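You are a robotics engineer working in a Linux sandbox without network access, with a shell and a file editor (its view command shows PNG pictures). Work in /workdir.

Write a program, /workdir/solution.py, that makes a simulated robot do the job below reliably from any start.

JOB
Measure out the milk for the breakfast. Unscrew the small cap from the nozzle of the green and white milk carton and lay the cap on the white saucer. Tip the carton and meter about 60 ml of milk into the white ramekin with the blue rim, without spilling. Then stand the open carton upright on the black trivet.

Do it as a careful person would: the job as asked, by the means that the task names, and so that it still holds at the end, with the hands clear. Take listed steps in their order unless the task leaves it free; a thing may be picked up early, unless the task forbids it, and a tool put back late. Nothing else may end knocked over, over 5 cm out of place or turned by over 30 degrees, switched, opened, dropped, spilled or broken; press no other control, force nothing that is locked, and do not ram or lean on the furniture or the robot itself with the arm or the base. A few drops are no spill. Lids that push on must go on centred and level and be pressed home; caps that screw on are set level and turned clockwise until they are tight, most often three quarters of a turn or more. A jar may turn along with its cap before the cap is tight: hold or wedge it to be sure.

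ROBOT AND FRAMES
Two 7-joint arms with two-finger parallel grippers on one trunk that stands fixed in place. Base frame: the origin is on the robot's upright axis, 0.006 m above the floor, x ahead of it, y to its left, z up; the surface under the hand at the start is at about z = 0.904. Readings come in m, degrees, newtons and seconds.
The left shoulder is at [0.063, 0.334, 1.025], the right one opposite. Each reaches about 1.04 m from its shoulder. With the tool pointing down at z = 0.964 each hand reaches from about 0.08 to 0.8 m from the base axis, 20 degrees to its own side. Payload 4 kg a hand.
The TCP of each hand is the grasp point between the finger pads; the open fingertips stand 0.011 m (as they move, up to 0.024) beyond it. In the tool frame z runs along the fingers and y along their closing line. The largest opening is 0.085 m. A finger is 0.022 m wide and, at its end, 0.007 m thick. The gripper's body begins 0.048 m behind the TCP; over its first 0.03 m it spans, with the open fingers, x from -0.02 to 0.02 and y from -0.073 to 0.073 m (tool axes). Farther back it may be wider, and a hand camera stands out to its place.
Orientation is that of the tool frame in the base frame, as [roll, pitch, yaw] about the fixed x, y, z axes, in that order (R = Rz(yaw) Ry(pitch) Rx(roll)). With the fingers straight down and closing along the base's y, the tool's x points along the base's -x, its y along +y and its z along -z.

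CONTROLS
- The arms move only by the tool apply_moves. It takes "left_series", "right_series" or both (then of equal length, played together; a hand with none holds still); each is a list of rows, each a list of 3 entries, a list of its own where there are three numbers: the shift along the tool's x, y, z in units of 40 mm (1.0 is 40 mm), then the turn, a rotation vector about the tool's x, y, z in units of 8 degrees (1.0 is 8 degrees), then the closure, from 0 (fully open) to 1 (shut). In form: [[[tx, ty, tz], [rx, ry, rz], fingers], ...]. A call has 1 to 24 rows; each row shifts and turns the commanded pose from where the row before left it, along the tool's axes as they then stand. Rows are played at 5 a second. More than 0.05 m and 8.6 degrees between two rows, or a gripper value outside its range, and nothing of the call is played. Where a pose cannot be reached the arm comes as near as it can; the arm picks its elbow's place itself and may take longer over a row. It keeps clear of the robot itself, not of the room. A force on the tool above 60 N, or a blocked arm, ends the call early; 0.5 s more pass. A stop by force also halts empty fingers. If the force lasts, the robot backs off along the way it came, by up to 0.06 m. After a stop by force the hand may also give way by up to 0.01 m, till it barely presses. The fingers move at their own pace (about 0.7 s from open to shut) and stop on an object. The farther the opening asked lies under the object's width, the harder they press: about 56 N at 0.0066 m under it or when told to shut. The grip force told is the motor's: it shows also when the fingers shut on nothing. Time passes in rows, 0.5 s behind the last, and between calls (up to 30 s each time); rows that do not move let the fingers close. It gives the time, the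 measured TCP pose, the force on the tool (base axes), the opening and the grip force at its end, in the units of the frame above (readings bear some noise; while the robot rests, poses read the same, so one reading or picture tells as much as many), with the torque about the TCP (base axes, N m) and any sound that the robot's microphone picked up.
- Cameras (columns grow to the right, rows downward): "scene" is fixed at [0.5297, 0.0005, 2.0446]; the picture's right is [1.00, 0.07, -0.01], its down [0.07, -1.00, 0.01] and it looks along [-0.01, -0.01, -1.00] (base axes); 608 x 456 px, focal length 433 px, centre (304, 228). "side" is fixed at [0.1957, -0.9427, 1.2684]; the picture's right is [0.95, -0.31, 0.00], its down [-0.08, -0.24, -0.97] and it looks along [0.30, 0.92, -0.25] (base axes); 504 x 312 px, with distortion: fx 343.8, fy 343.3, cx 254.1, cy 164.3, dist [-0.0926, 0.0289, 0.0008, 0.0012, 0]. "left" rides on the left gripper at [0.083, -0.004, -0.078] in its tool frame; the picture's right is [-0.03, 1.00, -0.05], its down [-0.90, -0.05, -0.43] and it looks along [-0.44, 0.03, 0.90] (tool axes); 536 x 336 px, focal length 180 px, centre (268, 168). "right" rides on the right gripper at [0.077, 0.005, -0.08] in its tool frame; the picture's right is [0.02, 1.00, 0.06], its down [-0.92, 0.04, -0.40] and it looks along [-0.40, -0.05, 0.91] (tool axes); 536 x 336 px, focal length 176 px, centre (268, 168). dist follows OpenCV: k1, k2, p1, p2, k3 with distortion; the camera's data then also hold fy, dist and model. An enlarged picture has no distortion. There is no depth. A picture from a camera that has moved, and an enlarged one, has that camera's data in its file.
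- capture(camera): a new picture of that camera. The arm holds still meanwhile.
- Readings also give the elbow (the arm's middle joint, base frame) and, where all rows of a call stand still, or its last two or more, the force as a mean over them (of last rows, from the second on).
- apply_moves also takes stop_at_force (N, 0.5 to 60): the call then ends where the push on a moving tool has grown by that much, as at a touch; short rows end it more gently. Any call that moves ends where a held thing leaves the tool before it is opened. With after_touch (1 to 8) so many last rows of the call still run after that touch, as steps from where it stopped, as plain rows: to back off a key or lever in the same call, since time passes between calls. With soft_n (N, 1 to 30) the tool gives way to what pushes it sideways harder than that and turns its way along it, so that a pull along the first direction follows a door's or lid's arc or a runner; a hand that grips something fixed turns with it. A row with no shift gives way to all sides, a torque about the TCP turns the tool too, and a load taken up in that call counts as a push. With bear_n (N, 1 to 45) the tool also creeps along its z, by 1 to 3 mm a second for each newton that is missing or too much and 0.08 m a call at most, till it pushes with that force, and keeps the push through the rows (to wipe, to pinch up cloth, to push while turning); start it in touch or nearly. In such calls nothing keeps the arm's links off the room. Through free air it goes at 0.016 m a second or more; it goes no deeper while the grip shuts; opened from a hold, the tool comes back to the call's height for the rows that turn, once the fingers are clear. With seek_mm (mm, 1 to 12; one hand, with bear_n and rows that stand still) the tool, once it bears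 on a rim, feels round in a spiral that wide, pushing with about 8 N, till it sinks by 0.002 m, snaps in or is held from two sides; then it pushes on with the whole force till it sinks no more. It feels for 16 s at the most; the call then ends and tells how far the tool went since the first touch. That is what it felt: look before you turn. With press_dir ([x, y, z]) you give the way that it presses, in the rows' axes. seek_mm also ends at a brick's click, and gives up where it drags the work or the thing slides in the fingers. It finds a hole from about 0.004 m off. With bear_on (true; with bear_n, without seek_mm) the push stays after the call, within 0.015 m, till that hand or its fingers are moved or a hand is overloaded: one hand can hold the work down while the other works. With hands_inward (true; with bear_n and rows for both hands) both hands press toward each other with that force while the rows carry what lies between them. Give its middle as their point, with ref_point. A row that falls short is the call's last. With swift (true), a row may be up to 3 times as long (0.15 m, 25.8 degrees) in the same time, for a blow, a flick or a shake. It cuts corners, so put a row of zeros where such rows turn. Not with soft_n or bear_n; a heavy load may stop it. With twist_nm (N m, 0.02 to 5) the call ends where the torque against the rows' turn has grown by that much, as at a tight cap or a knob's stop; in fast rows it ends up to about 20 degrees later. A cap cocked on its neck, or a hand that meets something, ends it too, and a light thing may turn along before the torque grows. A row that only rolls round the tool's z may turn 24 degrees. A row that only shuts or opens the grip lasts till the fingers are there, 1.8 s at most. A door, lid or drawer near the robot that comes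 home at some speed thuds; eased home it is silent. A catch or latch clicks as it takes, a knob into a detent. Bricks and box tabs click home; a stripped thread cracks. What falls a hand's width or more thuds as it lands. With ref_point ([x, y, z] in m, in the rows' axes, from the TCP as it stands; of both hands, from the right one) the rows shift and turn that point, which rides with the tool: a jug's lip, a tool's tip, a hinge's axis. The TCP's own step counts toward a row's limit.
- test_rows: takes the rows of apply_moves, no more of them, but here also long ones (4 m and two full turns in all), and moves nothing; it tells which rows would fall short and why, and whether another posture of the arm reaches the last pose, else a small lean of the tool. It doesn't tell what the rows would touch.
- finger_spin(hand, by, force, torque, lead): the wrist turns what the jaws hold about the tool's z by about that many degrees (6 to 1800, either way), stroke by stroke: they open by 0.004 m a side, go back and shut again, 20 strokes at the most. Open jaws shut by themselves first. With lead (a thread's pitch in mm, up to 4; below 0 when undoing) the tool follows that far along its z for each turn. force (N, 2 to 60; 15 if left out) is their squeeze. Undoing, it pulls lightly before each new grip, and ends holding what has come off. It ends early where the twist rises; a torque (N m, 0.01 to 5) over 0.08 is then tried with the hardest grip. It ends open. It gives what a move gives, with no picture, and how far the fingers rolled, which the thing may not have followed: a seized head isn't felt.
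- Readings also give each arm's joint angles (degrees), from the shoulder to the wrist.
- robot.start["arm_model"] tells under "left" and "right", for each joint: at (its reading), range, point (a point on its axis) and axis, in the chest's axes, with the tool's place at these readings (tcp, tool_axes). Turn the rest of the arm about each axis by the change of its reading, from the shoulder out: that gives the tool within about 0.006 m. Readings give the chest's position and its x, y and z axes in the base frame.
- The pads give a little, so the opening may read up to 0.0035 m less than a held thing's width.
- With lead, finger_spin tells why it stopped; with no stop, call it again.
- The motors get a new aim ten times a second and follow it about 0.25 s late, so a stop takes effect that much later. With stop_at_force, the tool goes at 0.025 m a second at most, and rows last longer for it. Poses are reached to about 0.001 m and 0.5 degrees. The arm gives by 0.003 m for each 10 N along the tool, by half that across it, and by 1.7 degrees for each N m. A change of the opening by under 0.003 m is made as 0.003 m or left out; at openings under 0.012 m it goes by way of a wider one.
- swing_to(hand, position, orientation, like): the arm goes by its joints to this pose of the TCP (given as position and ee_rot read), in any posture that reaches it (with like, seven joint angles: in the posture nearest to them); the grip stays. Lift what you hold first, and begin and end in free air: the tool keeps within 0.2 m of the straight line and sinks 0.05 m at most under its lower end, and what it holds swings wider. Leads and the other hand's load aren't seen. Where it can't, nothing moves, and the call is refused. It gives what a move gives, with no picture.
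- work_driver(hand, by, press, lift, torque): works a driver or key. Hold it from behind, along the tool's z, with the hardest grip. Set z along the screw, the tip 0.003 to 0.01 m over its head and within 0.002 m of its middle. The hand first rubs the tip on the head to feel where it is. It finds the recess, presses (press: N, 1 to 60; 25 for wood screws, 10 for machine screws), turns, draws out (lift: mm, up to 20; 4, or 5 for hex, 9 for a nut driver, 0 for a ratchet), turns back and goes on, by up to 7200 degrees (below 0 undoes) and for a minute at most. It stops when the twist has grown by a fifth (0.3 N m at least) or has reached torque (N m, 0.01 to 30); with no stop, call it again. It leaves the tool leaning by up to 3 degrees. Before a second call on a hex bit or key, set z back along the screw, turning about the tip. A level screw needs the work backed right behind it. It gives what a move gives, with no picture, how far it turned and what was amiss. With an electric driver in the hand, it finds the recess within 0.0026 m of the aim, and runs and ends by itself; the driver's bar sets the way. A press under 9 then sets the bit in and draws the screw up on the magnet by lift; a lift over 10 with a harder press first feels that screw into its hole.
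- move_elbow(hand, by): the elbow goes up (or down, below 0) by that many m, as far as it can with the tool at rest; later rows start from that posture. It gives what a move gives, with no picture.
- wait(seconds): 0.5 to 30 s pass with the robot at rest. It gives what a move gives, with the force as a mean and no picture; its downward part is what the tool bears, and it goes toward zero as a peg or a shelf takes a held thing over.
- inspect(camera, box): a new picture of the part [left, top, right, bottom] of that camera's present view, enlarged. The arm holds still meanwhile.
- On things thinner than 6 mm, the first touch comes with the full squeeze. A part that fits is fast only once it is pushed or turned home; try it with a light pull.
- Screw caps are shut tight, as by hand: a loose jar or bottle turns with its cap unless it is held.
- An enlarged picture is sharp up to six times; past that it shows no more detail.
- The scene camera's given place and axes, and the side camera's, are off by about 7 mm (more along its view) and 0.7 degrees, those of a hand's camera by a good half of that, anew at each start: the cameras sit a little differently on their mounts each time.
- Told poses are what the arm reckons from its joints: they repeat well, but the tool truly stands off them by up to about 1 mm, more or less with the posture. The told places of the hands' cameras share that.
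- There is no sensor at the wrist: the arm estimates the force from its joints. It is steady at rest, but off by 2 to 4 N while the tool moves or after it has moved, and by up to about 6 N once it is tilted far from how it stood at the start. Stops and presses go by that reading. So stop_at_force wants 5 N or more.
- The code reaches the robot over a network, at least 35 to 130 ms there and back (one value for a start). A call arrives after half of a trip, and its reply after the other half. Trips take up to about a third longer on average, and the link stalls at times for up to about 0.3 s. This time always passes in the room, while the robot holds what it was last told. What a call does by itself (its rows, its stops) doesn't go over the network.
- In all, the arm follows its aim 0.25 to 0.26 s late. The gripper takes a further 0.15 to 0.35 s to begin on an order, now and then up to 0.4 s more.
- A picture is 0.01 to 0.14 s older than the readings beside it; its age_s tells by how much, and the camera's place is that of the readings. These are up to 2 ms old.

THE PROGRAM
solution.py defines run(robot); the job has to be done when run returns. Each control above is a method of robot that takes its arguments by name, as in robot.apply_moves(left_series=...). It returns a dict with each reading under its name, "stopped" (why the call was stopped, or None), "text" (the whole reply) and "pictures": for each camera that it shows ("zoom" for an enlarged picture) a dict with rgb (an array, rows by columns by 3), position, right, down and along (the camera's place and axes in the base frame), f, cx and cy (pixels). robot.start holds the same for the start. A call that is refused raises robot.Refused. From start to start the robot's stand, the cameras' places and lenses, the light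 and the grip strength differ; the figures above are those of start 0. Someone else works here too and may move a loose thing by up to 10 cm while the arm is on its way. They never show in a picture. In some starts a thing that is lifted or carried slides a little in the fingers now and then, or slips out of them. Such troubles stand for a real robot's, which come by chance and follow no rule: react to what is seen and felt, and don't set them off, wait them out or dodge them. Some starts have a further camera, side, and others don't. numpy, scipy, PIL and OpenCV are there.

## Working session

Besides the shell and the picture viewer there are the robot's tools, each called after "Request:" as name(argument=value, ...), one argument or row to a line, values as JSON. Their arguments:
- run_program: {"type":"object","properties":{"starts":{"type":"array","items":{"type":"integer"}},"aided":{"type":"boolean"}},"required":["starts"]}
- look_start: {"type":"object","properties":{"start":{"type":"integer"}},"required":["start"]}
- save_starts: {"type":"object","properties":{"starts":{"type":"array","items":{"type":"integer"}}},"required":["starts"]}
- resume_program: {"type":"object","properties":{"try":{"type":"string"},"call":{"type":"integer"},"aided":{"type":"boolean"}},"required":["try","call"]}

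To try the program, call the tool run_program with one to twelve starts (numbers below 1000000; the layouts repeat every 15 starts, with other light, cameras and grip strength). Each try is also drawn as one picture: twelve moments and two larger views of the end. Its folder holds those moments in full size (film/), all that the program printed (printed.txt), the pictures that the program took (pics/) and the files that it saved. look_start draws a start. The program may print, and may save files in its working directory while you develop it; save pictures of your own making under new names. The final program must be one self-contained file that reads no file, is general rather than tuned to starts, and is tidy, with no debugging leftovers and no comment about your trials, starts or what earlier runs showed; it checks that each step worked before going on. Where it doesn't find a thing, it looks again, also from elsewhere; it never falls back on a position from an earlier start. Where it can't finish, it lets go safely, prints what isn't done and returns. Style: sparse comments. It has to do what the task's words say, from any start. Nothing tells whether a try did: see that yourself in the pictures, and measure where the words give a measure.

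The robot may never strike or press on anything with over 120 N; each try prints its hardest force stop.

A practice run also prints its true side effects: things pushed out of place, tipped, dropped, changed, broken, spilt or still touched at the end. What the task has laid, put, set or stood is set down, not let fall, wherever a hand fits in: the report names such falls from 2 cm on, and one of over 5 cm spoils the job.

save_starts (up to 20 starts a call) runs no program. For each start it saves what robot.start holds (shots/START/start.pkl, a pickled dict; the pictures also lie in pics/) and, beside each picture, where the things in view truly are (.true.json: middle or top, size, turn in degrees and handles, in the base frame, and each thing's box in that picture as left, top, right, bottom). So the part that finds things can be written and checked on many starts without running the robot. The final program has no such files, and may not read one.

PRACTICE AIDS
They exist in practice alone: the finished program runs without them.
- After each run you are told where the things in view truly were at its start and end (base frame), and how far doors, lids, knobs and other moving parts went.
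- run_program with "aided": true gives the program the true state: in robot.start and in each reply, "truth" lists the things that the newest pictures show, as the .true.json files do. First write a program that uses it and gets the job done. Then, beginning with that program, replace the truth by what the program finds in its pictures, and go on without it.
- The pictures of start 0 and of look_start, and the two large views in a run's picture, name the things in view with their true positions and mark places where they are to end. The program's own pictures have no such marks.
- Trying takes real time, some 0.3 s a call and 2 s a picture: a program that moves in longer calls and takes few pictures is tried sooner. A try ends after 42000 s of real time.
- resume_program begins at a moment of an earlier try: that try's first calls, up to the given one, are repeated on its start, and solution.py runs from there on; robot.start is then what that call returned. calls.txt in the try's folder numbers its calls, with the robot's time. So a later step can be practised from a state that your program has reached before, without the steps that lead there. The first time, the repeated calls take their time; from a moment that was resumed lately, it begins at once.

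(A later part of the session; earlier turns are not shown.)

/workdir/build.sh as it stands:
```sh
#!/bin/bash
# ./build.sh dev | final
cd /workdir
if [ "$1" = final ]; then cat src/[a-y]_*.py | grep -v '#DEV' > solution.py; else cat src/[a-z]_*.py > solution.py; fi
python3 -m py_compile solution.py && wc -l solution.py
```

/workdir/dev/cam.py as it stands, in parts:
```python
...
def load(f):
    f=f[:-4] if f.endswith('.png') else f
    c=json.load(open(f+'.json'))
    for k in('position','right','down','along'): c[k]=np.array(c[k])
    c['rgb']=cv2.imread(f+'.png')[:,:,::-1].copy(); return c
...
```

```bash
cd /workdir && sed -n 520,560p src/e_job.py; cat src/d_rig.py; cat src/z_dev.py
```

```text
                self.park_right()
                self.put_back()
                self.locate(CARTON)
                self.take_carton()

    def free_right(self):
        if self.holds_cap():
            saucer = self.states[SAUCER]
            self.raise_right()
            self.rig.hover(self.above(saucer, self.travel_height()), self.yaw_for(saucer))
            self.rig.hover(self.above(saucer, 0.022), stride=0.005, stop_at_force=6)
        self.rig.jaws("right", 0.042)
        if CARTON in self.states:
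            self.park_right()

    def free_left(self):
        if self.hold is not None:
            self.put_back()


def run(robot):
    warnings.simplefilter("ignore")
    job = Job(robot)
    try:
        job.work()
        print(f"Done, with about {job.milk:.0f} ml of milk in the ramekin.")
    except (Trouble, robot.Refused) as trouble:
        for release in (job.free_right, job.free_left):
            with contextlib.suppress(Trouble, robot.Refused):
                release()
        print(f"Stopped: {trouble}. Not done: {'; '.join(name for name, _ in job.agenda)}.")
    afterwards(job)  #DEV


# ---------------------------------------------------------------- the robot

WRIST = 0.31
ARM_SPAN = 0.705


def eased(count):
    """Shares of a way, with short first and last steps and none longer than 1 / count."""
    strides = np.r_[0.35, np.ones(count - 1), 0.65, 0.2] if count > 1 else np.array([0.7, 0.3])
    return np.cumsum(strides) / strides.sum()


class Rig:
    """Moves and pictures in the base frame."""

    def __init__(self, robot):
        self.robot, self.now = robot, robot.start
        self.closure = dict.fromkeys(HANDS, 0.0)
        self.errors = {camera: np.zeros(6) for camera in (*HANDS, "scene")}
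        self.shoulder = {hand: np.add(robot.start["chest position"], robot.start["arm_model"][hand]["point"][1])
                         for hand in HANDS}
        self.first_pose = {hand: self.pose(hand) for hand in HANDS}

    def pose(self, hand):
        return (np.array(self.now[hand + "_position"], float),
                Rotation.from_euler("xyz", self.now[hand + "_ee_rot"], degrees=True).as_matrix())

    def opening(self, hand):
        return self.now[hand + "_gripper_width"]

    def squeeze(self, hand):
        return self.now[hand + "_grasp_force"]

    def act(self, control, **arguments):
        self.now = getattr(self.robot, control)(**arguments)
        return self.now["stopped"]

    def rows(self, hand, poses):
        poses = [self.pose(hand), *poses]
        return [[(axes.T @ (next_place - place) / 0.04).tolist(),
                 (Rotation.from_matrix(axes.T @ next_axes).as_rotvec(degrees=True) / 8).tolist(),
                 self.closure[hand]]
                for (place, axes), (next_place, next_axes) in zip(poses, poses[1:])]

    def follow(self, hand, poses, **options):
        """Plays the poses; returns why it stopped short, or None."""
        for part in np.array_split(np.arange(len(poses)), -(-len(poses) // 24)):
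            part = [poses[i] for i in part]
            stopped = self.act("apply_moves", **{hand + "_series": self.rows(hand, part)}, **options)
            if stopped:
                return stopped
            (place, axes), (goal, goal_axes) = self.pose(hand), part[-1]
            if np.linalg.norm(place - goal) > 0.012 or Rotation.from_matrix(axes.T @ goal_axes).magnitude() > 0.04:
                return "out of reach"
        return None

    def move(self, hand, goal, goal_axes=None, stride=0.03, **options):
        place, axes = self.pose(hand)
        swivel = Rotation.from_matrix((axes if goal_axes is None else goal_axes) @ axes.T).as_rotvec(degrees=True)
        count = int(max(np.linalg.norm(goal - place) / stride, np.linalg.norm(swivel) / 6)) + 1
        return self.follow(hand, [(place + (goal - place) * share, turn(swivel, share) @ axes)
                                  for share in eased(count)], **options)

    def shift(self, hand, by, **options):
        return self.move(hand, self.pose(hand)[0] + by, **options)

    def overhead(self, place, yaw):
        """The right tool pointing down, leaning outward as far as the reach demands."""
        outward = heading(bearing(place - self.shoulder["right"]))
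        for lean in np.arange(0, 45, 0.25):
            axes = turn(np.cross(outward, UP), lean) @ pointing_down(yaw)
            if np.linalg.norm(place - WRIST * axes[:, 2] - self.shoulder["right"]) < ARM_SPAN:
                break
        return axes

    def right_yaw(self):
        """The right tool's yaw, counted through the range of its last joint: about -350 to 0."""
        place, axes = self.pose("right")
        by_joint = self.now["right_joint angles"][6] - 180 + bearing(place - self.shoulder["right"])
        return by_joint + wrap(bearing(np.cross(axes[:, 1], UP) - axes[:, 0]) - by_joint)

    def hover(self, goal, yaw=None, stride=0.03, **options):
        """Moves the right tool in a line, fingers down."""
        (place, axes), start = self.pose("right"), self.right_yaw()
        yaw = start if yaw is None else yaw
        leans = [Rotation.from_matrix(tool @ pointing_down(angle).T).as_rotvec(degrees=True)
                 for tool, angle in ((axes, start), (self.overhead(goal, yaw), yaw))]
        angle = abs(yaw - start) + np.linalg.norm(leans[1] - leans[0])
        count = int(max(np.linalg.norm(goal - place) / stride, angle / 6)) + 1
        return self.follow("right", [
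            (place + (goal - place) * share,
             turn(leans[0] + (leans[1] - leans[0]) * share, 1) @ pointing_down(start + (yaw - start) * share))
            for share in eased(count)], **options)

    def swing(self, hand, places, axes, like):
        """Goes by the joints to the first of the places that the robot accepts."""
        for place in places:
            try:
                return self.act("swing_to", hand=hand, position=list(map(float, place)), like=like,
                                orientation=Rotation.from_matrix(axes).as_euler("xyz", degrees=True).tolist())
            except self.robot.Refused:
                continue
        return "no way there"

    def jaws(self, hand, opening):
        self.closure[hand] = float(np.clip(1 - opening / JAWS_OPEN, 0, 1))
        return self.act("apply_moves", **{hand + "_series": [[[0, 0, 0], [0, 0, 0], self.closure[hand]]] * 3})

    def hulls(self, camera):
        hulls = []
        for hand in HANDS:
            place, axes = self.pose(hand)
            half = self.opening(hand) / 2
            parts = [lattice((-0.04, 0.04), (-0.04, 0.04), (-0.14, -0.075, -0.06)),
                     lattice((-0.02, 0.02), (-0.04, 0.04), (-0.07, -0.042))]
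            for side in (-1, 1):
                parts.append(lattice((-0.012, 0.012), side * (half + np.array([-0.002, 0.016])), (-0.04, 0.024)))
                parts.append(lattice((-0.021, 0.021), side * (half + np.array([-0.008, 0.036])), (-0.09, -0.06, -0.022)))
            if hand != camera:
                parts.append(lattice((0.03, 0.135), (-0.035, 0.035), (-0.17, -0.065)))
                wrist, elbow = place - WRIST * axes[:, 2], np.array(self.now[hand + "_elbow"])
                hulls += [limb(self.shoulder[hand], elbow, 0.06), limb(elbow, wrist, 0.06),
                          limb(wrist, place - 0.11 * axes[:, 2], 0.052)]
            hulls += [place + part @ axes.T for part in parts]
        return hulls

    def viewpoint(self, camera):
        """The camera as it stands now, with the start's picture as a placeholder."""
        view = View(camera, self.robot.start["pictures"][camera], self.errors)
        if camera in HANDS:
            (place, axes), (first_place, first_axes) = self.pose(camera), self.first_pose[camera]
            view.carry(first_place, axes @ first_axes.T, place)
        view.hulls = self.hulls(camera)
        return view

    def look(self, camera, points=None, hulls=()):
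        """A picture, enlarged around the points if given; None if they are hardly in sight."""
        if points is None:
            picture = self.robot.capture(camera=camera)["pictures"][camera]
        else:
            view = self.viewpoint(camera)
            view.hulls += hulls
            in_sight = np.isfinite(view.sample("light", points))
            if in_sight.mean() < 0.15:
                return None
            pixels, size = view.project(points[view.local(points)[:, 2] > 0.01]), view.rgb.shape[1::-1]
            box = np.r_[np.clip(pixels.min(0) - 8, 0, size), np.clip(pixels.max(0) + 8, 0, size)]
            picture = self.robot.inspect(camera=camera, box=[int(edge) for edge in box])["pictures"]["zoom"]
        return View(camera, picture, self.errors, [*self.hulls(camera), *hulls])


import time as _time, pickle as _pickle, sys as _sys
np.set_printoptions(suppress=True, precision=4, linewidth=220)
_D = dict(truth={}, views=[], t0=_time.time(), f=open("log.txt", "w"), n=0)
def log(*a): print(*a, file=_D["f"], flush=True)
_N = {"carton": "shelf stable milk carton", "ramekin": "blue-rimmed ramekin", "cap": "lid"}
def off(thing, state):
    t = _D["truth"].get(_N.get(thing.name, thing.name))
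    return "" if not t else "off %s" % np.round((state[:2] - t["centre"][:2]) * 1000, 1)
def held_truth(job):
    t = _D["truth"].get(_N["carton"])
    if not t: return ""
    p, R = job.hand_frame(); return "true %s tilt %s" % (R.T @ (t["centre"] - p) + (0, 0, 0.0833), t["tilt"])
class _Spy:
    def __init__(s, robot): s._r = robot; s.start = robot.start; s.Refused = robot.Refused; s._note(robot.start)
    def _note(s, r):
        for t in r.get("truth", []):
            o = _D["truth"].get(t["name"])
            if o and t["name"] not in ("eggshell",) and apart(o["centre"], t["centre"]) > 0.004: log("   TRUTH moved", t["name"], o["centre"], o.get("yaw"), "->", t["centre"], t.get("yaw"), t.get("tilt"))
            _D["truth"][t["name"]] = t
    def __getattr__(s, name):
        def call(**kw):
            t = _time.time(); _D["n"] += 1
            try: r = getattr(s._r, name)(**kw)
            except s.Refused as e: log("REFUSED", name, e); raise
            s._note(r)
            if name == "test_rows": log("test", r["text"][:200])
            if "time" in r:
                h = kw.get("hand") or ("right" if "right_series" in kw else "left")
                f = _sys._getframe(1)
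                while f.f_back and isinstance(f.f_locals.get("self"), Rig): f = f.f_back
                extra = [l for l in r["text"].split("\n") if not l.startswith(("left", "right", "chest", "time"))]
                log("#%d %s %s t%.1f (%.0fs)" % (_D["n"], f.f_code.co_name, h[0], r["time"], _time.time() - t), np.array(r[h + "_position"]), "F", r[h + "_contact_force"], "w", r[h + "_gripper_width"], r[h + "_grasp_force"], np.round(r[h + "_joint angles"]).astype(int), *extra)
            return r
        return call
_look = Rig.look
def _logged_look(self, camera, points=None, hulls=()):
    v = _look(self, camera, points, hulls)
    if v is not None:
        f = _sys._getframe(1); names = []; info = {}
        while f:
            names.append(f.f_code.co_name); me = f.f_locals.get("self")
            if "thing" in f.f_locals: info.setdefault("thing", f.f_locals["thing"].name); info.setdefault("state", f.f_locals.get("state"))
            if isinstance(me, Job): info.update(counter=me.counter, states={k.name: s for k, s in me.states.items()}, hold=me.hold, milk=me.milk)
            f = f.f_back
        _D["views"].append(dict(info, camera=camera, zoom=points is not None, hulls=v.hulls, errors=dict(self.errors), stack=names[:6], truth=dict(_D["truth"]), now={k: x for k, x in self.now.items() if k not in ("pictures", "truth", "text", "arm_model")}))
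    return v
Rig.look = _logged_look
_run = run
def run(robot):
    try: _run(_Spy(robot))
    finally:
        _pickle.dump(_D["views"], open("views.pkl", "wb")); print("real %.0f s, %d pictures" % (_time.time() - _D["t0"], len(_D["views"])))
def afterwards(job):
    job.look(("scene",), job.states[RAMEKIN][:3] + arc(0.12))
    if "weigh" in globals() and _D["truth"] and job.states[RAMEKIN][1] < 0.13:
        rig = job.rig
        rig.move("left", job.above((0.52, 0.0), 0.33), pointing_level(-20)); rig.move("left", job.above((0.5, 0.6), 0.38), pointing_level(25))
        weigh(job)
```

```bash
cd /workdir && cat src/a_core.py src/b_things.py
```

```text
"""Opens the milk carton, meters 60 ml into the ramekin and stands the carton on the trivet.

The left hand holds the carton from the side, camera up, and watches its own pour.
The right hand unscrews the cap from above and lays it on the saucer.
"""
import contextlib
import itertools
import warnings

import cv2
import numpy as np
from scipy.ndimage import correlate, grey_opening
from scipy.optimize import least_squares
from scipy.spatial.transform import Rotation

UP = np.array([0.0, 0.0, 1.0])
HANDS = ("left", "right")
JAWS_OPEN = 0.085


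class Trouble(Exception):
    """A step cannot be finished."""


# ---------------------------------------------------------------- geometry

def turn(axis, degrees):
    return Rotation.from_rotvec(np.asarray(axis, float) * np.radians(degrees)).as_matrix()


def heading(degrees):
    return turn(UP, degrees)[:, 0]


def bearing(vector):
    return float(np.degrees(np.arctan2(vector[1], vector[0])))


def wrap(degrees, period=360):
    return (degrees + period / 2) % period - period / 2


def apart(a, b):
    return float(np.hypot(a[0] - b[0], a[1] - b[1]))


def at_height(point, z):
    return np.array([point[0], point[1], z])


def pointing_down(yaw):
    """Tool axes with the camera on the side opposite to the heading."""
    return turn(UP, yaw) @ np.diag([-1.0, 1.0, -1.0])


def pointing_level(yaw):
    """Tool axes with the fingers along the heading and the camera on top."""
    return turn(UP, yaw) @ np.array([[0.0, 0, 1], [0, -1, 0], [1, 0, 0]])


def arc(radius, z=0.0, middle=0.0, span=360.0, count=48):
    angles = np.radians(middle + span * ((np.arange(count) + 0.5) / count - 0.5))
    return np.c_[radius * np.cos(angles), radius * np.sin(angles), np.full(count, z)]


def lattice(xs, ys, zs):
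    return np.stack(np.meshgrid(xs, ys, zs, indexing="ij"), -1).reshape(-1, 3).astype(float)


def steps(reach, step):
    count = int(round(reach / step))
    return np.arange(-count, count + 1) * step


def limb(a, b, radius):
    """Points whose hull is about a capsule."""
    ball = np.delete(lattice(*[(-1, 0, 1)] * 3), 13, axis=0)
    ball *= radius / np.linalg.norm(ball, axis=1, keepdims=True)
    return np.vstack([a + ball, b + ball])


# ---------------------------------------------------------------- pictures

def blur(image, sigma):
    return cv2.GaussianBlur(image, (0, 0), sigma)


class View:
    """A picture, its camera, and the hulls of what stands in front of the work."""

    def __init__(self, camera, picture, errors, hulls=()):
        self.camera, self.errors, self.hulls = camera, errors, hulls
        self.rgb = np.asarray(picture["rgb"], np.float32)[..., :3]
        self.f, self.centre = picture["f"], np.array([picture["cx"], picture["cy"]]) - 0.5
        self.told_place = np.asarray(picture["position"], float)
        self.told_axes = Rotation.from_matrix(
            np.column_stack([picture[key] for key in ("right", "down", "along")])).as_matrix()
        self.layers = {}

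    def pose(self, error=None):
        error = self.errors[self.camera] if error is None else error
        return (self.told_place + self.told_axes @ error[:3],
                self.told_axes @ Rotation.from_rotvec(error[3:]).as_matrix())

    @property
    def place(self):
        return self.pose()[0]

    def carry(self, origin, rotation, target):
        """Moves camera and hulls rigidly, so that the origin comes to lie at the target."""
        self.told_place = target + rotation @ (self.told_place - origin)
        self.told_axes = rotation @ self.told_axes
        self.hulls = [target + (hull - origin) @ rotation.T for hull in self.hulls]
        return self

    def local(self, points):
        place, axes = self.pose()
        return (points - place) @ axes

    def project(self, points):
        local = self.local(points)
        return self.centre + self.f * local[..., :2] / np.maximum(local[..., 2:], 1e-3)

    def on_plane(self, pixels, z, error=None):
        place, axes = self.pose(error)
        rays = np.c_[(np.atleast_2d(pixels) - self.centre) / self.f, np.ones(len(np.atleast_2d(pixels)))] @ axes.T
        return place + rays * ((z - place[2]) / np.minimum(rays[:, 2:], -1e-3))

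    def layer(self, name):
        """A measure per pixel; NaN where the robot is in the way."""
        if name not in self.layers:
            red, green, blue = cv2.split(blur(self.rgb, 0.7) + 12)
            if name == "green":
                image = np.clip(((green - np.maximum(red, blue)) / green - 0.08) / 0.17, 0, 1)
            elif name == "tint":  # any green at all, also under glare
                tint = np.log(green / np.sqrt(red * blue))
                image = np.clip((tint - np.median(tint[tint < 0.2]) - 0.04) / 0.18, 0, 1)
            elif name == "blue":
                image = np.log(blue / red)
            else:
                image = np.log(red + green + blue)
            hidden = cv2.morphologyEx((self.rgb.max(2) < 3).astype(np.uint8), cv2.MORPH_OPEN, np.ones((21, 21)))
            for hull in self.hulls:
                ahead = hull[self.local(hull)[:, 2] > 0.005]
                if len(ahead) > 2:
                    outline = np.clip(self.project(ahead), -2e4, 2e4).astype(np.int32)
                    cv2.fillConvexPoly(hidden, cv2.convexHull(outline), 1)
            self.layers[name] = np.where(hidden, np.nan, image).astype(np.float32)
        return self.layers[name]

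    def sample(self, name, points):
        pixels = np.clip(self.project(points), -9, 9999).astype(np.float32).reshape(-1, 2)
        padded = np.pad(pixels, ((0, -len(pixels) % 1024), (0, 0))).reshape(-1, 1024, 2)
        values = cv2.remap(self.layer(name), padded, None, cv2.INTER_LINEAR, borderValue=np.nan)
        return values.ravel()[:len(pixels)].reshape(points.shape[:-1])

    def edge(self, name, curve, width, full):
        """From -1 to 1: how much higher the layer is left of the curve than right of it."""
        rays = curve - self.place
        right = np.cross(rays, np.gradient(curve, axis=-2))
        pixel = np.linalg.norm(rays, axis=-1, keepdims=True) / self.f
        right *= np.maximum(width, pixel) / np.linalg.norm(right, axis=-1, keepdims=True)
        return np.tanh((self.sample(name, curve - right) - self.sample(name, curve + right)) / full)


def plan_grid(z, step, x=(0.24, 1.0), y=(-0.75, 0.6)):
    xs, ys = np.arange(*x, step), np.arange(*y, step)
    return lattice(xs, ys, [z]).reshape(len(xs), len(ys), 3)


def grain(view, grid, coarse):
    """The view from straight above without its broad shading, and where that is valid."""
    light = view.sample("light", grid)
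    rays = view.place - grid
    valid = np.isfinite(light) & (rays[..., 2] > 0.42 * np.linalg.norm(rays, axis=-1))
    light = np.where(valid, light, 0).astype(np.float32)
    weight = valid.astype(np.float32)
    fine = blur(light, 0.8) / (blur(weight, 0.8) + 1e-6)
    return (fine - blur(light, coarse) / (blur(weight, coarse) + 1e-6)) * weight, valid


def matching_patches(first, second, reach, size=28):
    """Grid cells of the first plan and the cells where the second shows the same grain."""
    (a, a_valid), (b, b_valid) = first, second
    found = []
    for i in range(reach, a.shape[0] - size - reach, size):
        for j in range(reach, a.shape[1] - size - reach, size):
            patch = np.s_[i:i + size, j:j + size]
            if not (a_valid[patch].all() and b_valid[patch].all()):
                continue
            around = b[i - reach:i + size + reach, j - reach:j + size + reach]
            fit = cv2.matchTemplate(around, a[patch], cv2.TM_CCOEFF_NORMED)
            u, v = np.unravel_index(fit.argmax(), fit.shape)
            if fit[u, v] < 0.72 or min(u, v) == 0 or max(u, v) == 2 * reach:
                continue
            near = fit[u - 1:u + 2, v - 1:v + 2]
            slope = np.array([near[2, 1] - near[0, 1], near[1, 2] - near[1, 0]]) / 2
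            skew = (near[0, 0] + near[2, 2] - near[0, 2] - near[2, 0]) / 4
            bend = np.array([[near[:, 1] @ (1, -2, 1), skew], [skew, near[1] @ (1, -2, 1)]])
            if np.linalg.eigvalsh(bend).max() < -0.04:
                cell = np.array([i, j]) + size / 2
                found.append([cell, cell + (u - reach, v - reach) - np.linalg.solve(bend, slope)])
    return np.reshape(found, (-1, 2, 2))


def calibrate(views, errors, counter):
    """Finds the counter's height and each camera's mounting error from the grain that the views share."""
    mount, posture = np.array([4, 4, 6, 8, 8, 8]) / 1000, np.array([0.5, 0.5, 0.5, 1.2, 1.2, 1.2]) / 1000
    spreads = {"scene": 2 * mount, "left": mount, "right": mount}
    spreads.update({view: posture for view in views if view.camera in HANDS})
    spread = np.concatenate([[0.02], *spreads.values()])
    x, first_counter = np.zeros(len(spread)), counter

    def unpack(x):
        return first_counter + x[0] * spread[0], dict(zip(spreads, (x * spread)[1:].reshape(-1, 6)))

    def gaps(x):
        z, guess = unpack(x)
        ends = [[view.on_plane(pixels, z, guess[view.camera] + guess.get(view, 0)) for view, pixels in tie]
                for tie in ties]
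        return np.vstack([a - b for a, b in ends])[:, :2]

    for step, reach in ((0.002, 22), (0.0015, 5)):
        grid = plan_grid(counter, step)
        plans = {view: grain(view, grid, 6) for view in views}
        ties, tally = [], dict.fromkeys(errors, 0)
        for a, b in itertools.combinations(views, 2):
            cells = matching_patches(plans[a], plans[b], reach)
            if len(cells) >= 5 and not a.camera == b.camera == "scene":
                points = grid[0, 0] + np.pad(cells * step, ((0, 0), (0, 0), (0, 1)))
                ties.append(((a, a.project(points[:, 0])), (b, b.project(points[:, 1]))))
                tally[a.camera] += len(cells)
                tally[b.camera] += len(cells)
        if min(tally.values()) < 30:
            return None
        for tolerance in np.geomspace(step * reach, 0.0004, 5):
            weights = 1 / np.hypot(1, np.linalg.norm(gaps(x), axis=1, keepdims=True) / tolerance) / 0.0005
            x = least_squares(lambda y: np.r_[(gaps(y) * weights).ravel(), y], x, ftol=1e-3).x
        counter, guess = unpack(x)
        errors.update({camera: guess[camera] for camera in errors})
        log("calibrate", len(gaps(x)), np.median(abs(gaps(x)) * 1000).round(2), counter, x.round(1))  #DEV
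    return counter


# ---------------------------------------------------------------- the things and how to see them

def rings(view, states, radius, z=0.0, span=360.0, facing=0.0, count=48):
    """One arc for each state, centred on the camera's side (facing 0) or the far side (180)."""
    toward = view.place - states[:, :3]
    angles = np.arctan2(toward[:, 1:2], toward[:, :1]) + np.radians(
        facing + span * ((np.arange(count) + 0.5) / count - 0.5))
    radius = np.reshape(radius, (-1, 1))
    return states[:, None, :3] + np.stack(
        [radius * np.cos(angles), radius * np.sin(angles), np.full(angles.shape, z)], -1)


def evenness(ring):
    return np.exp(-((ring - np.roll(ring, 1, axis=-1)) / 0.06) ** 2)


def disc_mean(image, radius):
    disc = cv2.getStructuringElement(cv2.MORPH_ELLIPSE, (2 * radius + 1,) * 2).astype(np.float32)
    return cv2.filter2D(np.nan_to_num(image).astype(np.float32), -1, disc / disc.sum())


class Thing:
    """A state is x, y, z of the thing's top centre, and its radius or yaw."""
    name = ""
    height = reach = fourth = 0.0
    slack = (0.012, 0.012, 0.0, 0.0)
    enough, strays = 0.5, 0.2

    def evidence(self, view, states, width):
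        """For each state, values near 1 where the outline is as expected; NaN where unseen."""
        raise NotImplementedError

    def likelihood(self, view, grid):
        states = np.c_[grid.reshape(-1, 3), np.full(grid[..., 0].size, self.fourth)].astype(np.float32)
        parts = [np.nan_to_num(self.evidence(view, part, 0.004)).mean(1) for part in np.array_split(states, 20)]
        return np.concatenate(parts).reshape(grid.shape[:2])

    def first_guesses(self, point):
        return np.array([[*point, self.fourth]])

    def score(self, views, states, width):
        return sum(np.nan_to_num(self.evidence(view, states, width)).mean(1) for view in views)

    def refine(self, views, state, slack=None):
        slack = np.array(self.slack if slack is None else slack, float)
        moves = np.array(list(itertools.product(*[np.linspace(-s, s, 5 if i < 2 else 3) if s else [0]
                                                  for i, s in enumerate(slack)])))
        moves = moves[np.argsort(np.abs(moves[:, :3]).sum(1), kind="stable")]
        for shrink in 0.6 ** np.arange(8):
            states = state + moves * shrink
            state = states[self.score(views, states, max(0.0005, 0.4 * slack[0] * shrink)).argmax()]
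        return state

    def quality(self, views, state):
        """The mean evidence, and the share of the outline in sight, summed over the views."""
        values = np.array([self.evidence(view, state[None], 0.0018)[0] for view in views])
        seen = np.isfinite(values)
        return np.nansum(values) / max(seen.sum(), 1), seen.mean(1).sum()

    def candidates(self, views, counter, last_state=None, count=4):
        grid = plan_grid(counter + self.height, 0.005, x=(0.3, 0.95))
        chart = sum(self.likelihood(view, grid) for view in views)
        if last_state is not None:
            chart[np.linalg.norm(grid[..., :2] - last_state[:2], axis=-1) > self.strays] = -np.inf
        states = []
        for _ in range(count):
            point = grid[np.unravel_index(chart.argmax(), chart.shape)]
            chart[np.linalg.norm(grid - point, axis=-1) < 0.05] = -np.inf
            guesses = self.first_guesses(point)
            states.append(self.refine(views, guesses[self.score(views, guesses, 0.004).argmax()]))
        return sorted(states, key=lambda state: -self.score(views, state[None], 0.0012)[0])


class Carton(Thing):
    """The state is the centre of the nozzle's white flange and the yaw of the long side."""
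    name = "carton"
    height, reach, enough = 0.1773, 0.065, 0.45
    slack = (0.008, 0.008, 0.0008, 6.0)
    half, swivel = np.array([0.045, 0.0284]), UP
    roof, ear, lip, cap_top = -0.0008, 0.0292, 0.0107, 0.0137
    flange, nozzle = 0.016, 0.0103
    width, stiffness = 0.06, 10000.0

    @classmethod
    def pinch(cls, opening):
        """The carton narrows as a whole between the fingers."""
        cls.half = np.array([cls.half[0], 0.481 * opening])

    def likelihood(self, view, grid):
        green = view.sample("green", grid)
        return 1.5 * disc_mean(green, 7) - disc_mean(green, 14)

    def first_guesses(self, point):
        return np.array([[*(point + shift), yaw] for yaw in range(-90, 90, 10)
                         for shift in lattice(steps(0.018, 0.006), steps(0.018, 0.006), [0])])

    def evidence(self, view, states, width):
        length, breadth = self.half
        axes = Rotation.from_rotvec(np.radians(states[:, 3:]) * self.swivel).as_matrix()

        def line(a, b, count):
            points = np.linspace(a, b, count + 2)[1:-1] + UP * self.roof
            return view.edge("tint", states[:, None, :3] + points @ axes.transpose(0, 2, 1), width, 0.6)

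        parts = []
        for s in (1, -1):
            first, last, tip = (s * length, -s * breadth, 0), (s * length, s * breadth, 0), (s * length, 0, -self.ear)
            ear_in_sight = ((view.place - states[:, :3]) * axes[:, :, 0]).sum(1, keepdims=True) * s > length
            parts.append(np.where(ear_in_sight, np.hstack([line(first, tip, 5), line(tip, last, 5)]),
                                  line(first, last, 10)))
            parts.append(line(last, (-s * length, s * breadth, 0), 18))
        flange = rings(view, states, self.flange, span=200, count=20)
        flange[..., 2] -= ((flange - states[:, None, :3]) * axes[:, None, :, 2]).sum(-1)
        return np.hstack([*parts, view.edge("tint", flange, min(width, 0.002), -0.6)])

    def corners(self):
        return lattice((-1, 1), (-1, 1), (-self.height, self.roof)) * (*self.half, 1)


class HeldCarton(Carton):
    """In the frame of the level hand: the middle of the carton's near top edge, and its pitch between the pads."""
    slack, swivel, enough = (0.002, 0.002, 0.0015, 2.5), np.array([0.0, 1.0, 0.0]), 0.45
    sight = lattice((-0.03, 0.06), (-0.036, 0.036), (0.0, 0.085))

    def at_flange(self, states):
        along = Rotation.from_rotvec(np.radians(states[:, 3:]) * self.swivel).apply((self.half[0], 0, 0))
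        return np.c_[states[:, :3] + along, states[:, 3]]

    def evidence(self, view, states, width):
        up = Rotation.from_rotvec(np.radians(states[:, 3:]) * self.swivel).apply(UP)
        roof_in_sight = ((view.place - states[:, :3]) * up).sum(1, keepdims=True) > 0.006
        return super().evidence(view, self.at_flange(states), width) * roof_in_sight

    def fit(self, view):
        places, fits = lattice(np.arange(-0.054, 0, 0.003), [0], np.arange(-0.005, 0.078, 0.002)), []
        for pitch in steps(16, 8):
            guesses = np.c_[places, np.full(len(places), pitch)]
            fits.append(self.refine([view], guesses[self.score([view], guesses, 0.0015).argmax()]))
        return self.refine([view], fits[self.score([view], np.array(fits), 0.0015).argmax()])


class Flange(Carton):
    """The white ring under the cap alone, which fixes the cap's axis."""
    slack = (0.003, 0.003, 0.0, 0.0)

    def evidence(self, view, states, width):
        return view.edge("green", rings(view, states, self.flange, span=220), width, -0.6)


class Cap(Thing):
    """The cap once it is off: a green spot with nothing green around it."""
    name = "cap"
    height, reach, enough, strays = 0.009, 0.05, 0.55, np.inf

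    def likelihood(self, view, grid):
        green = view.sample("green", grid)
        return disc_mean(green, 2) - 2 * disc_mean(green, 6)

    def evidence(self, view, states, width):
        def green(radius):
            return view.sample("green", rings(view, states, radius, count=16))

        return np.hstack([green(0.004) - green(0.03), green(0.008) - green(0.021), green(0.012) - green(0.016)])


class Ramekin(Thing):
    name = "ramekin"
    height, reach, fourth, enough = 0.0625, 0.06, 0.0422, 0.5
    slack = (0.006, 0.006, 0.0, 0.0)
    wall, band, depth = 0.0035, 0.0068, 0.0512
    film = 4.2  # ml that cover the floor

    def evidence(self, view, states, width):
        radius, narrow = states[:, 3], min(width, 0.002)
        toward = view.place - states[:, :3]
        from_the_side = np.hypot(toward[:, :1], toward[:, 1:2]) > 0.4 * toward[:, 2:]
        band = [view.edge("blue", rings(view, states, radius, z, span=140, count=28), narrow, full)
                for z, full in ((-0.0006, -0.15), (-self.band, 0.15))]
        return np.hstack([
            view.edge("light", rings(view, states, radius, span=190, facing=180, count=24), narrow, 0.35),
            view.edge("light", rings(view, states, radius - self.wall, count=24), narrow, -0.2),
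            np.where(from_the_side, np.hstack(band), np.nan)])


class Saucer(Thing):
    name = "saucer"
    height, reach, fourth, enough = 0.019, 0.09, 0.0745, 0.65
    slack = (0.008, 0.008, 0.0, 0.0015)

    def evidence(self, view, states, width):
        rim = view.edge("light", rings(view, states, states[:, 3]), width + 0.001, 0.4)
        return rim * evenness(view.sample("light", rings(view, states, 0.6 * states[:, 3])))


class Trivet(Thing):
    name = "trivet"
    height, reach, fourth, enough = 0.017, 0.11, 0.085, 0.52
    slack = (0.004, 0.004, 0.0, 0.002)

    def likelihood(self, view, grid):
        """How far the brightness slopes agree in their direction, as they do across bars."""
        fine = cv2.resize(grid, None, fx=2, fy=2)
        light, valid = grain(view, fine, 4)
        du, dv = np.gradient(blur(light, 0.8))
        doubled = (du + 1j * dv) ** 2 / (du ** 2 + dv ** 2 + 0.012 ** 2) * valid
        inner, outer = (disc_mean(doubled.real, r) + 1j * disc_mean(doubled.imag, r) for r in (30, 60))
        return np.abs(inner - outer)[::2, ::2]

    def first_guesses(self, point):
        return np.array([[*(point + shift), radius] for radius in np.arange(0.073, 0.101, 0.003)
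                         for shift in lattice(steps(0.027, 0.003), steps(0.027, 0.003), [0])])

    def evidence(self, view, states, width):
        """The outer hoop is even all round, unlike the speckled counter and the bars."""
        bars, hoop, beside = (view.sample("light", rings(view, states, states[:, 3] + gap, count=60))
                              for gap in (-0.02, 0, 0.014))
        plain = np.fmax(*(np.nanmean(evenness(ring), 1, keepdims=True) for ring in (bars, beside)))
        return evenness(hoop) + 0.3 * np.tanh((beside - hoop) / 0.2) - 0.2 - 2 * np.fmax(plain - 0.55, 0)


CARTON, HELD, FLANGE, CAP = Carton(), HeldCarton(), Flange(), Cap()
RAMEKIN, SAUCER, TRIVET = Ramekin(), Saucer(), Trivet()
```

```bash
cd /workdir && cat src/c_milk.py; cat dev/x_crush2.py; cat dev/t30.py; ls dev
```

```text
# ---------------------------------------------------------------- the milk

DROOP = 15
ROW_TIME = 0.2
FIRST_DROPS, PUDDLE = 2.5, 9.0  # ml, too little to show a level


def tipped(tilt, toward=90.0):
    """The carton's axes when tipped toward a bearing, nearly over its broad side, the hand's end raised."""
    return turn(np.cross(UP, heading(toward)), tilt) @ turn(UP, toward - 90 + DROOP)


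class Outflow:
    """The nozzle as a round weir: the flow goes with the square of the milk's head over its lip.

    Contents are in ml, heads in mm. Every content that the carton may have had is followed through the pour.
    """
    capacity = 880.0
    rate = 0.28  # ml a second at a head of 1 mm

    def __init__(self):
        shares = (np.arange(24) + 0.5) / 24
        cells = lattice(2 * shares - 1, 2 * shares - 1, -shares) * (*CARTON.half, CARTON.height)
        bore = np.vstack([arc(CARTON.nozzle - 0.001, z) for z in (0, CARTON.lip)])
        self.tilts, self.contents = np.arange(30.0, 140.0), np.arange(0, 0.88 * self.capacity, 5)
        self.heads = 1000 * np.array([np.quantile(cells @ up, self.contents / self.capacity) - (bore @ up).min()
                                      for up in (tipped(tilt)[2] for tilt in self.tilts)])
        self.remainders = self.contents

    def head(self, content, tilt):
        row, share = int(tilt - self.tilts[0]), tilt % 1
        return np.interp(content, self.contents, (1 - share) * self.heads[row] + share * self.heads[row + 1])

    def tilt_for(self, content, head):
        heads = [np.interp(content, self.contents, row) for row in self.heads]
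        return float(np.interp(head, np.maximum.accumulate(heads), self.tilts))

    def drained(self, content, tilts):
        """What is left after a row's time at each of the tilts."""
        for tilt in tilts:
            flow = self.rate * np.clip(self.head(content, tilt), 0, 15) ** 2
            content = np.maximum(content - ROW_TIME * flow, 0)
        return content

    def note(self, tilts):
        self.remainders = self.drained(self.remainders, tilts)

    def remainder(self, poured):
        """The most that can be left when so much has come out."""
        return float(np.interp(max(poured, 0.2), self.contents - self.remainders, self.remainders))

    def sip(self, content, start, amount, head=5.0):
        """The tilts, row by row, that pour about the amount and then stop the flow."""
        plans, tilts = [], list(np.linspace(start, self.tilt_for(content, head), 5)[1:])
        for row in range(17):
            plans.append([*tilts, *np.linspace(tilts[-1], self.tilt_for(content, -3), 5)[1:]])
            tilts.append(self.tilt_for(content - (row + 2) * ROW_TIME * self.rate * head ** 2, head))
        return min(plans, key=lambda plan: abs(content - self.drained(content, plan) - amount))


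class Wall:
    """The ramekin's far inner wall and the floor before it, unrolled: rows go down, columns go round."""

    def __init__(self, view, ramekin, facing):
        radius = ramekin[3] - RAMEKIN.wall
        self.area = np.pi * radius ** 2
        self.depths = np.arange(0.012, RAMEKIN.depth + 0.02, 0.00025)
        points = ramekin[:3] + arc(radius, 0, facing, 130, 260) - self.depths[:, None, None] * UP
        rays = view.place - points
        at_rim = points + rays * (self.depths[:, None, None] / rays[..., 2:])
        in_sight = np.linalg.norm(at_rim - ramekin[:3], axis=-1) < radius - 0.002
        self.light, self.blue = (np.where(in_sight, view.sample(name, points), np.nan) for name in ("light", "blue"))

    def splashes(self, earlier):
        """The share of it that shows drops which were not there before."""
        valid = np.isfinite(self.light + earlier.light)
        change, weight = np.where(valid, self.light - earlier.light, 0).astype(np.float32), valid.astype(np.float32)
        fine, broad = (blur(change, sigma) / (blur(weight, sigma) + 1e-6) for sigma in (2, 10))
        return np.mean((fine - broad)[valid] > 0.08)

    def milk(self):
        """The ml under the clearest level line that has lighter and creamier below it."""
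        def rise(image, rows):
            kernel = np.r_[-np.ones(rows), 0, np.ones(rows)][:, None] / rows
            return correlate(image, kernel, mode="nearest")

        without_glints = grey_opening(np.nan_to_num(self.light, nan=9), (12, 1))
        step = rise(without_glints, 4) - rise(self.blue, 8)
        levels, columns = np.flatnonzero(self.depths < RAMEKIN.depth + 0.004), np.arange(step.shape[1])
        profiles = []
        for slant in steps(4, 1):
            rows = levels[:, None] + np.round(np.linspace(-slant, slant, len(columns))).astype(int)
            lines = step[np.maximum(rows, 0), columns]
            profiles.append(np.where(np.isfinite(lines).mean(1) > 0.3, np.nanmedian(lines, 1), 0))
        clarity = np.max(profiles, 0)
        level = clarity.argmax()
        above = np.maximum(level - np.arange(6, 18), 0)  # the meniscus shows a second line under its true edge
        if clarity[above].max() > max(0.45 * clarity[level], 0.06):
            level = above[clarity[above].argmax()]
        depth = self.depths[level]
        self.debug = "line %.1f clarity %.2f above %.2f" % (depth * 1000, clarity[level], clarity[:max(level - 6, 1)].max())  #DEV
        milk = RAMEKIN.film + self.area * (RAMEKIN.depth - depth) * 1e6
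        return milk if milk > PUDDLE else 0.0


def run(robot):
    warnings.simplefilter("ignore")
    job = Job(robot); rig = job.rig
    job.survey(); job.near_carton(); rng = np.random.default_rng(); see = job.see_hold; job.see_hold = lambda: True
    for k in range(12):
        t = _D["truth"][_N["carton"]]; x, y, z, a = rng.uniform(0.015, 0.020), rng.uniform(-.0015, .0015), job.grip[2], rng.uniform(-1, 1)
        flange = np.r_[t["centre"][:2], t["foot_top_z"][0] + 0.1773]
        rig.move("left", flange - turn(UP, t["yaw"] + a) @ (x, y, z), pointing_level(t["yaw"] + a), stride=0.02)
        job.close_on_carton(); log("END", rig.opening("left"), rig.squeeze("left"))
        if k % 4 == 3 or job.carton_width < 0.056: see()
        rig.jaws("left", 0.074)
        if job.carton_width < 0.056: break
import glob,re,sys
for f in sorted(glob.glob('/workdir/runs/%03d_*/log.txt'%int(sys.argv[1]))):
    out=[]
    for l in open(f):
        p=l.split()
        if l.startswith('FMAX'): out.append('Fmax '+p[1]+':')
        if l.startswith('bite'): out.append(('' if p[1]=='4.3' else '(%s)'%p[1])+'%.0f'%float(p[3])+('!' if p[4]=='True' else '')); last=float(p[3])
        if l.startswith('END'): out[-1]+=('>%.0f'%float(p[2]) if abs(float(p[2])-last)>2 else '')+('[%.1f]'%(float(p[1])*1000) if float(p[1])+float(p[2])/1e4<0.0595 else '')+','
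        if l.startswith('#') and 'close_on' in l and 'stopped' in l: out.append('S')
    print(f.split('/')[3],*out)
cal0.pkl
cal10.pkl
cam.py
hb.py
kin.py
lib0.py
m1.png
m2.png
mk.sh
mont.py
o.png
off.py
part1.py
src_v11
src_v17
src_v20
sub.py
t1.py
t10.py
t11.py
t12.py
t13.py
t14.py
t15.py
t16.py
t17.py
t18.py
t19.py
t2.py
t20.py
t21.py
t22.py
t23.py
t24.py
t25.py
t26.py
t27.py
t28.py
t29.py
t3.py
t30.py
t31.py
t4.py
t5.py
t6.py
t7.py
t8.py
t9.py
walls.pkl
weigh.py
x_crush.py
x_crush2.py
x_crush3.py
x_faults.py
```

```bash
cd /workdir && cat dev/x_crush.py dev/x_crush3.py; for r in 19 20 21 22 23 24 25 26; do echo RUN $r; python3 dev/t30.py $r | cut -c1-260; done; ls runs | sed 's/_.*//' | uniq -c | tail -14
```

```text
def run(robot):
    warnings.simplefilter("ignore")
    job = Job(robot); rig = job.rig; job.survey(); job.near_carton(); out = []; rng = np.random.default_rng(); c = 0.0603
    def close(openings, move):
        t = rig.now["time"]; rig.closure["left"] = 1 - openings[-1] / JAWS_OPEN
        rig.act("apply_moves", left_series=[[[0, 0, move / 0.04], [0, 0, 0], float(1 - o / JAWS_OPEN)] for o in openings])
        return [rig.opening("left"), rig.squeeze("left"), bool(rig.now["stopped"]), rig.now["time"] - t]
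    for k in range(120):
        t = _D["truth"][_N["carton"]]; x, y, z, a = rng.uniform(0.016, 0.021), rng.uniform(-.0015, .0015), rng.uniform(0.055, 0.063), rng.uniform(-1, 1)
        flange = np.r_[t["centre"][:2], t["foot_top_z"][0] + 0.1773]
        rig.move("left", flange - turn(UP, t["yaw"] + a) @ (x, y, z), pointing_level(t["yaw"] + a), stride=0.02)
        depth, mode = rng.uniform(0.0012, 0.0038), k % 4; final = c - depth
        rig.jaws("left", final + 0.0063)
        if mode < 2: rig.jaws("left", final + 0.0031)
        res = close(*[([final] * 3, 0), ([final], 0.0008), (np.linspace(final + 0.0063, final, 17)[1:], 0.0001), (np.linspace(final + 0.0063, final, 9)[1:], 0)][mode])
        res += close([final] * 3, 0)
        out.append([x, y, z, a, mode, c, depth, *res])
        if res[5] < 0.8: c -= 0.001
        elif res[4] + res[5] / 9000 < c - 0.0008: c = res[4] + res[5] / 9000
        rig.jaws("left", c + 0.01)
        if c < 0.045: break
    np.save("res.npy", np.array(out, float))


def run(robot):
    rig = Rig(robot) if "arm_model" in robot.start else None
    now = [robot.start]; rng = np.random.default_rng()
    def J(o, move=(0, 0, 0)):
        r = robot.apply_moves(left_series=[[list(move), [0, 0, 0], 1 - o / 85]] + [[[0, 0, 0], [0, 0, 0], 1 - o / 85]] * 2); now[0] = r
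        return "%.1f:%.1f/%.0f%s%s" % (o, r["left_gripper_width"] * 1000, r["left_grasp_force"], "!" if r["stopped"] else "", " CRACK" if "crack" in r["text"] else "")
    J(69 + rng.uniform(0, 1), rng.uniform(-0.02, 0.02, 3)); J(65.7)
    print(J(62.3), J(55.8), J(55.8))
RUN 19
019_start17
019_start21
019_start30
019_start35
019_start36
019_start4
RUN 20
020_start20
020_start21
020_start35
020_start36
020_start4
RUN 21
021_start17 Fmax 59.5: (3.3)22, (3.3)20, (3.3)19, (3.3)20, (3.3)24, (3.3)20, (3.3)15, (3.3)20, (3.3)18, (3.3)16, (3.3)21, (3.3)18, (3.3)20, (3.3)23, (3.3)17, (3.3)14, (3.3)18, (3.3)16, (3.3)22, (3.3)20, (3.3)14, (3.3)17, (3.3)17, (3.3)15, (3.3)21, (3.3)20, (3.
021_start20 Fmax 43.8: (3.3)24, (3.3)20, (3.3)22, (3.3)18, (3.3)23, (3.3)19, (3.3)23, (3.3)19, (3.3)23, (3.3)18, (3.3)17, (3.3)16, (3.3)21, (3.3)25, (3.3)23, (3.3)19, (3.3)20, (3.3)18, (3.3)21, (3.3)19, (3.3)20, (3.3)19, (3.3)18, (3.3)21, (3.3)19, (3.3)21, (3.
021_start21 Fmax 74.8: S (3.3)11! (5.0)26, (3.3)10 (5.4)25[57.0], (3.3)10 (5.3)24[57.0], (3.3)12 (4.5)20[57.3], (3.3)42>0[57.3], (3.3)0 (6.3)0 (9.3)14>1, (3.3)0 (6.3)0 (9.3)0[51.1],
021_start30 Fmax 16.1: (3.3)8 (6.3)15, (3.3)9 (6.0)14, (3.3)9 (6.2)14, (3.3)9 (6.0)16, (3.3)9 (6.3)15, (3.3)9 (6.3)15, (3.3)9 (6.3)16, (3.3)8 (6.3)15, (3.3)9 (6.0)15, (3.3)9 (6.2)16, (3.3)9 (6.0)17, (3.3)9 (5.9)16, (3.3)9 (5.8)15, (3.3)9 (6.1)14, (3.3)9 (6.3)1
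021_start34 Fmax 23.1: (3.3)10 (5.4)15, (3.3)12 (4.7)13 (6.0)18, (3.3)10 (5.5)16, (3.3)11 (5.0)14, (3.3)12 (4.7)15, (3.3)10 (5.3)16, (3.3)10 (5.5)17, (3.3)8 (6.3)17, (3.3)8 (6.3)18, (3.3)10 (5.3)15, (3.3)11 (5.0)14, (3.3)11 (5.1)14, (3.3)11 (4.8)13 (6.1)17, (3
021_start35 Fmax 64.9: (3.3)24, (3.3)24, (3.3)31>24, (3.3)19, (3.3)24, (3.3)21, (3.3)26, (3.3)25, (3.3)28, (3.3)29, (3.3)29, (3.3)28, (3.3)22, (3.3)22, (3.3)23, (3.3)28>25, (3.3)24, (3.3)23, (3.3)24, (3.3)26, (3.3)18, (3.3)24, (3.3)21, (3.3)22, (3.3)23, (3.3)2
021_start36 Fmax 65.8: S (3.3)6! (6.3)19[55.6], (3.3)5 (6.3)23[55.6], (3.3)1 (6.3)17[55.9], (3.3)4 (6.3)18[55.6], (3.3)1 (6.3)17[55.6], (3.3)4 (6.3)21[55.6], (3.3)2 (6.3)37>0[54.0], (3.3)0 (6.3)0 (9.3)1[51.2],
021_start38 Fmax 28.0: (3.3)9 (5.9)18, (3.3)9 (6.0)17, (3.3)9 (5.9)18, (3.3)8 (6.3)18, (3.3)9 (6.1)18, (3.3)8 (6.3)20, (3.3)10 (5.7)18, (3.3)9 (6.0)18, (3.3)12 (4.7)14, (3.3)9 (6.0)18, (3.3)9 (5.8)17, (3.3)12 (4.6)13 (5.7)17, (3.3)12 (4.5)14, (3.3)11 (5.0)16, 
021_start4 Fmax 13.3: (3.3)10 (5.7)15, (3.3)10 (5.2)15, (3.3)11 (4.9)13 (6.2)15, (3.3)10 (5.5)15, (3.3)10 (5.7)15, (3.3)11 (4.9)14, (3.3)9 (6.0)15, (3.3)10 (5.4)16, (3.3)10 (5.3)15, (3.3)10 (5.2)15, (3.3)11 (5.0)15, (3.3)11 (5.0)15, (3.3)11 (5.1)16, (3.3)10 (5
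021_start6 Fmax 44.8: (3.3)18, (3.3)14, (3.3)12 (4.6)25, (3.3)13 (4.2)22, (3.3)18, (3.3)13 (4.2)22, (3.3)14, (3.3)12 (4.4)20, (3.3)18, (3.3)17, (3.3)17, (3.3)18, (3.3)14, (3.3)14, (3.3)17, (3.3)13 20, (3.3)14, (3.3)14, (3.3)16, (3.3)13 (4.2)23, (3.3)18, (3.3)1
RUN 22
022_start17 26, 28, 27, 28, 28, 28, 27, 27, 28, 28, 27, 27,
022_start21 15[57.3], (5.5)26, (5.5)25[57.0], (5.5)21[56.2], (6.0)25[55.9], (6.0)25[56.2], (6.0)26[55.9], (6.0)25[56.2], (6.0)25[55.9], (6.0)25[55.9], (6.0)25[55.9], (6.0)25[55.5],
022_start35 33, 30, 32, 34, 32, 32, 26, 31, 32, 32, 35, 30,
022_start36 S 0 (12.4)20[49.6],
022_start51 20, 20, 17, 16, 16, 21, 20, 19, 19, 20, 19, 20,
022_start6 20, 22, 23, 22, 22, 23, 22, 23, 23, 21, 23, 23,
022_start66 26, 25, 24, 24, 25, 29, 31, 29, 25, 29, 25, 28,
RUN 23
023_start35
023_start36
RUN 24
024_start21
024_start36
RUN 25
RUN 26
      5 014
      3 015
      3 016
     10 017
     11 018
      6 019
      5 020
     10 021
      7 022
      2 023
      2 024
      1 025
      1 026
      8 027
```

```bash
cd /workdir && ls shots | tr '\n' ' '; python3 - <<'E'
import glob,json,collections
S=collections.defaultdict(set)
for f in glob.glob('shots/*/pics/*scene*.true.json'):
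    d=json.load(open(f))
    d=d if isinstance(d,list) else d.get('things',d)
    for t in d:
        if any(k in t['name'] for k in ('carton','ramekin','saucer','trivet','lid')):
            S[t['name']].add(str(t.get('size')))
for k,v in S.items(): print(k,len(v),sorted(v))
E
./build.sh final; python3 -m pyflakes solution.py 2>&1 | head; grep -n '#' solution.py | grep -v -- '-----'; grep -n "log(\|debug\|truth" solution.py
```

```text
0 1 10 11 12 13 14 15 16 17 18 19 2 3 4 5 6 7 8 9 shelf stable milk carton 1 ['[0.09, 0.061, 0.188]']
blue-rimmed ramekin 1 ['[0.085, 0.085, 0.062]']
trivet 12 ['[0.167, 0.167, 0.017]', '[0.171, 0.171, 0.017]', '[0.173, 0.173, 0.017]', '[0.173, 0.173, 0.018]', '[0.176, 0.176, 0.017]', '[0.177, 0.177, 0.018]', '[0.179, 0.179, 0.019]', '[0.183, 0.183, 0.017]', '[0.186, 0.186, 0.018]', '[0.186, 0.186, 0.019]', '[0.187, 0.187, 0.018]', '[0.194, 0.194, 0.017]']
lid 1 ['[0.027, 0.027, 0.011]']
sifter lid 1 ['[0.068, 0.066, 0.015]']
saucer 1 ['[0.15, 0.148, 0.02]']
canister lid 1 ['[0.122, 0.122, 0.045]']
cane syrup bottle flip lid 1 ['None']
1259 solution.py
python3.13: No module named pyflakes
135:            elif name == "tint":  # any green at all, also under glare
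414:    film = 4.2  # ml that cover the floor
472:FIRST_DROPS, PUDDLE = 2.5, 9.0  # ml, too little to show a level
486:    rate = 0.28  # ml a second at a head of 1 mm
564:        above = np.maximum(level - np.arange(6, 18), 0)  # the meniscus shows a second line under its true edge
756:        self.grip = np.array([0.017, 0.0, min(0.063, camera_height - 0.02)])  # the flange from the level hand's TCP
773:    # ---- seeing
853:    # ---- holding the carton
896:            if unloaded < width - 0.0007:  # the walls have given way
983:    # ---- the cap
1033:        if not self.holds_cap():  # it may lie loose on the nozzle
1096:    # ---- the pour
1198:    # ---- the end
1212:            else:  # moved, or only hidden by the carton: clear the view
136:                tint = np.log(green / np.sqrt(red * blue))
139:                image = np.log(blue / red)
141:                image = np.log(red + green + blue)
```

Request:
save_starts(
  starts=[500001,612346,723457,834568,945679,56790,167801,278912,389023,490134,1245,2356,3467,4578,5689,77777,88888,99999,31415,27182],
)

```text
shots/500001: start.pkl, pics/000_scene.true.json, pics/000_right.true.json, pics/000_left.true.json, pics/000_side.true.json
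shots/612346: start.pkl, pics/000_scene.true.json, pics/000_right.true.json, pics/000_left.true.json, pics/000_side.true.json
shots/723457: start.pkl, pics/000_scene.true.json, pics/000_right.true.json, pics/000_left.true.json, pics/000_side.true.json
shots/834568: start.pkl, pics/000_scene.true.json, pics/000_right.true.json, pics/000_left.true.json, pics/000_side.true.json
shots/945679: start.pkl, pics/000_scene.true.json, pics/000_right.true.json, pics/000_left.true.json, pics/000_side.true.json
shots/56790: start.pkl, pics/000_scene.true.json, pics/000_right.true.json, pics/000_left.true.json, pics/000_side.true.json
shots/167801: start.pkl, pics/000_scene.true.json, pics/000_right.true.json, pics/000_left.true.json, pics/000_side.true.json
shots/278912: start.pkl, pics/000_scene.true.json, pics/000_right.true.json, pics/000_left.true.json, pics/000_side.true.json
shots/389023: start.pkl, pics/000_scene.true.json, pics/000_right.true.json, pics/000_left.true.json, pics/000_side.true.json
shots/490134: start.pkl, pics/000_scene.true.json, pics/000_right.true.json, pics/000_left.true.json, pics/000_side.true.json
shots/1245: start.pkl, pics/000_scene.true.json, pics/000_right.true.json, pics/000_left.true.json, pics/000_side.true.json
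shots/2356: start.pkl, pics/000_scene.true.json, pics/000_right.true.json, pics/000_left.true.json, pics/000_side.true.json
shots/3467: start.pkl, pics/000_scene.true.json, pics/000_right.true.json, pics/000_left.true.json, pics/000_side.true.json
shots/4578: start.pkl, pics/000_scene.true.json, pics/000_right.true.json, pics/000_left.true.json, pics/000_side.true.json
shots/5689: start.pkl, pics/000_scene.true.json, pics/000_right.true.json, pics/000_left.true.json, pics/000_side.true.json
shots/77777: start.pkl, pics/000_scene.true.json, pics/000_right.true.json, pics/000_left.true.json, pics/000_side.true.json
shots/88888: start.pkl, pics/000_scene.true.json, pics/000_right.true.json, pics/000_left.true.json, pics/000_side.true.json
shots/99999: start.pkl, pics/000_scene.true.json, pics/000_right.true.json, pics/000_left.true.json, pics/000_side.true.json
shots/31415: start.pkl, pics/000_scene.true.json, pics/000_right.true.json, pics/000_left.true.json, pics/000_side.true.json
shots/27182: start.pkl, pics/000_scene.true.json, pics/000_right.true.json, pics/000_left.true.json, pics/000_side.true.json
```

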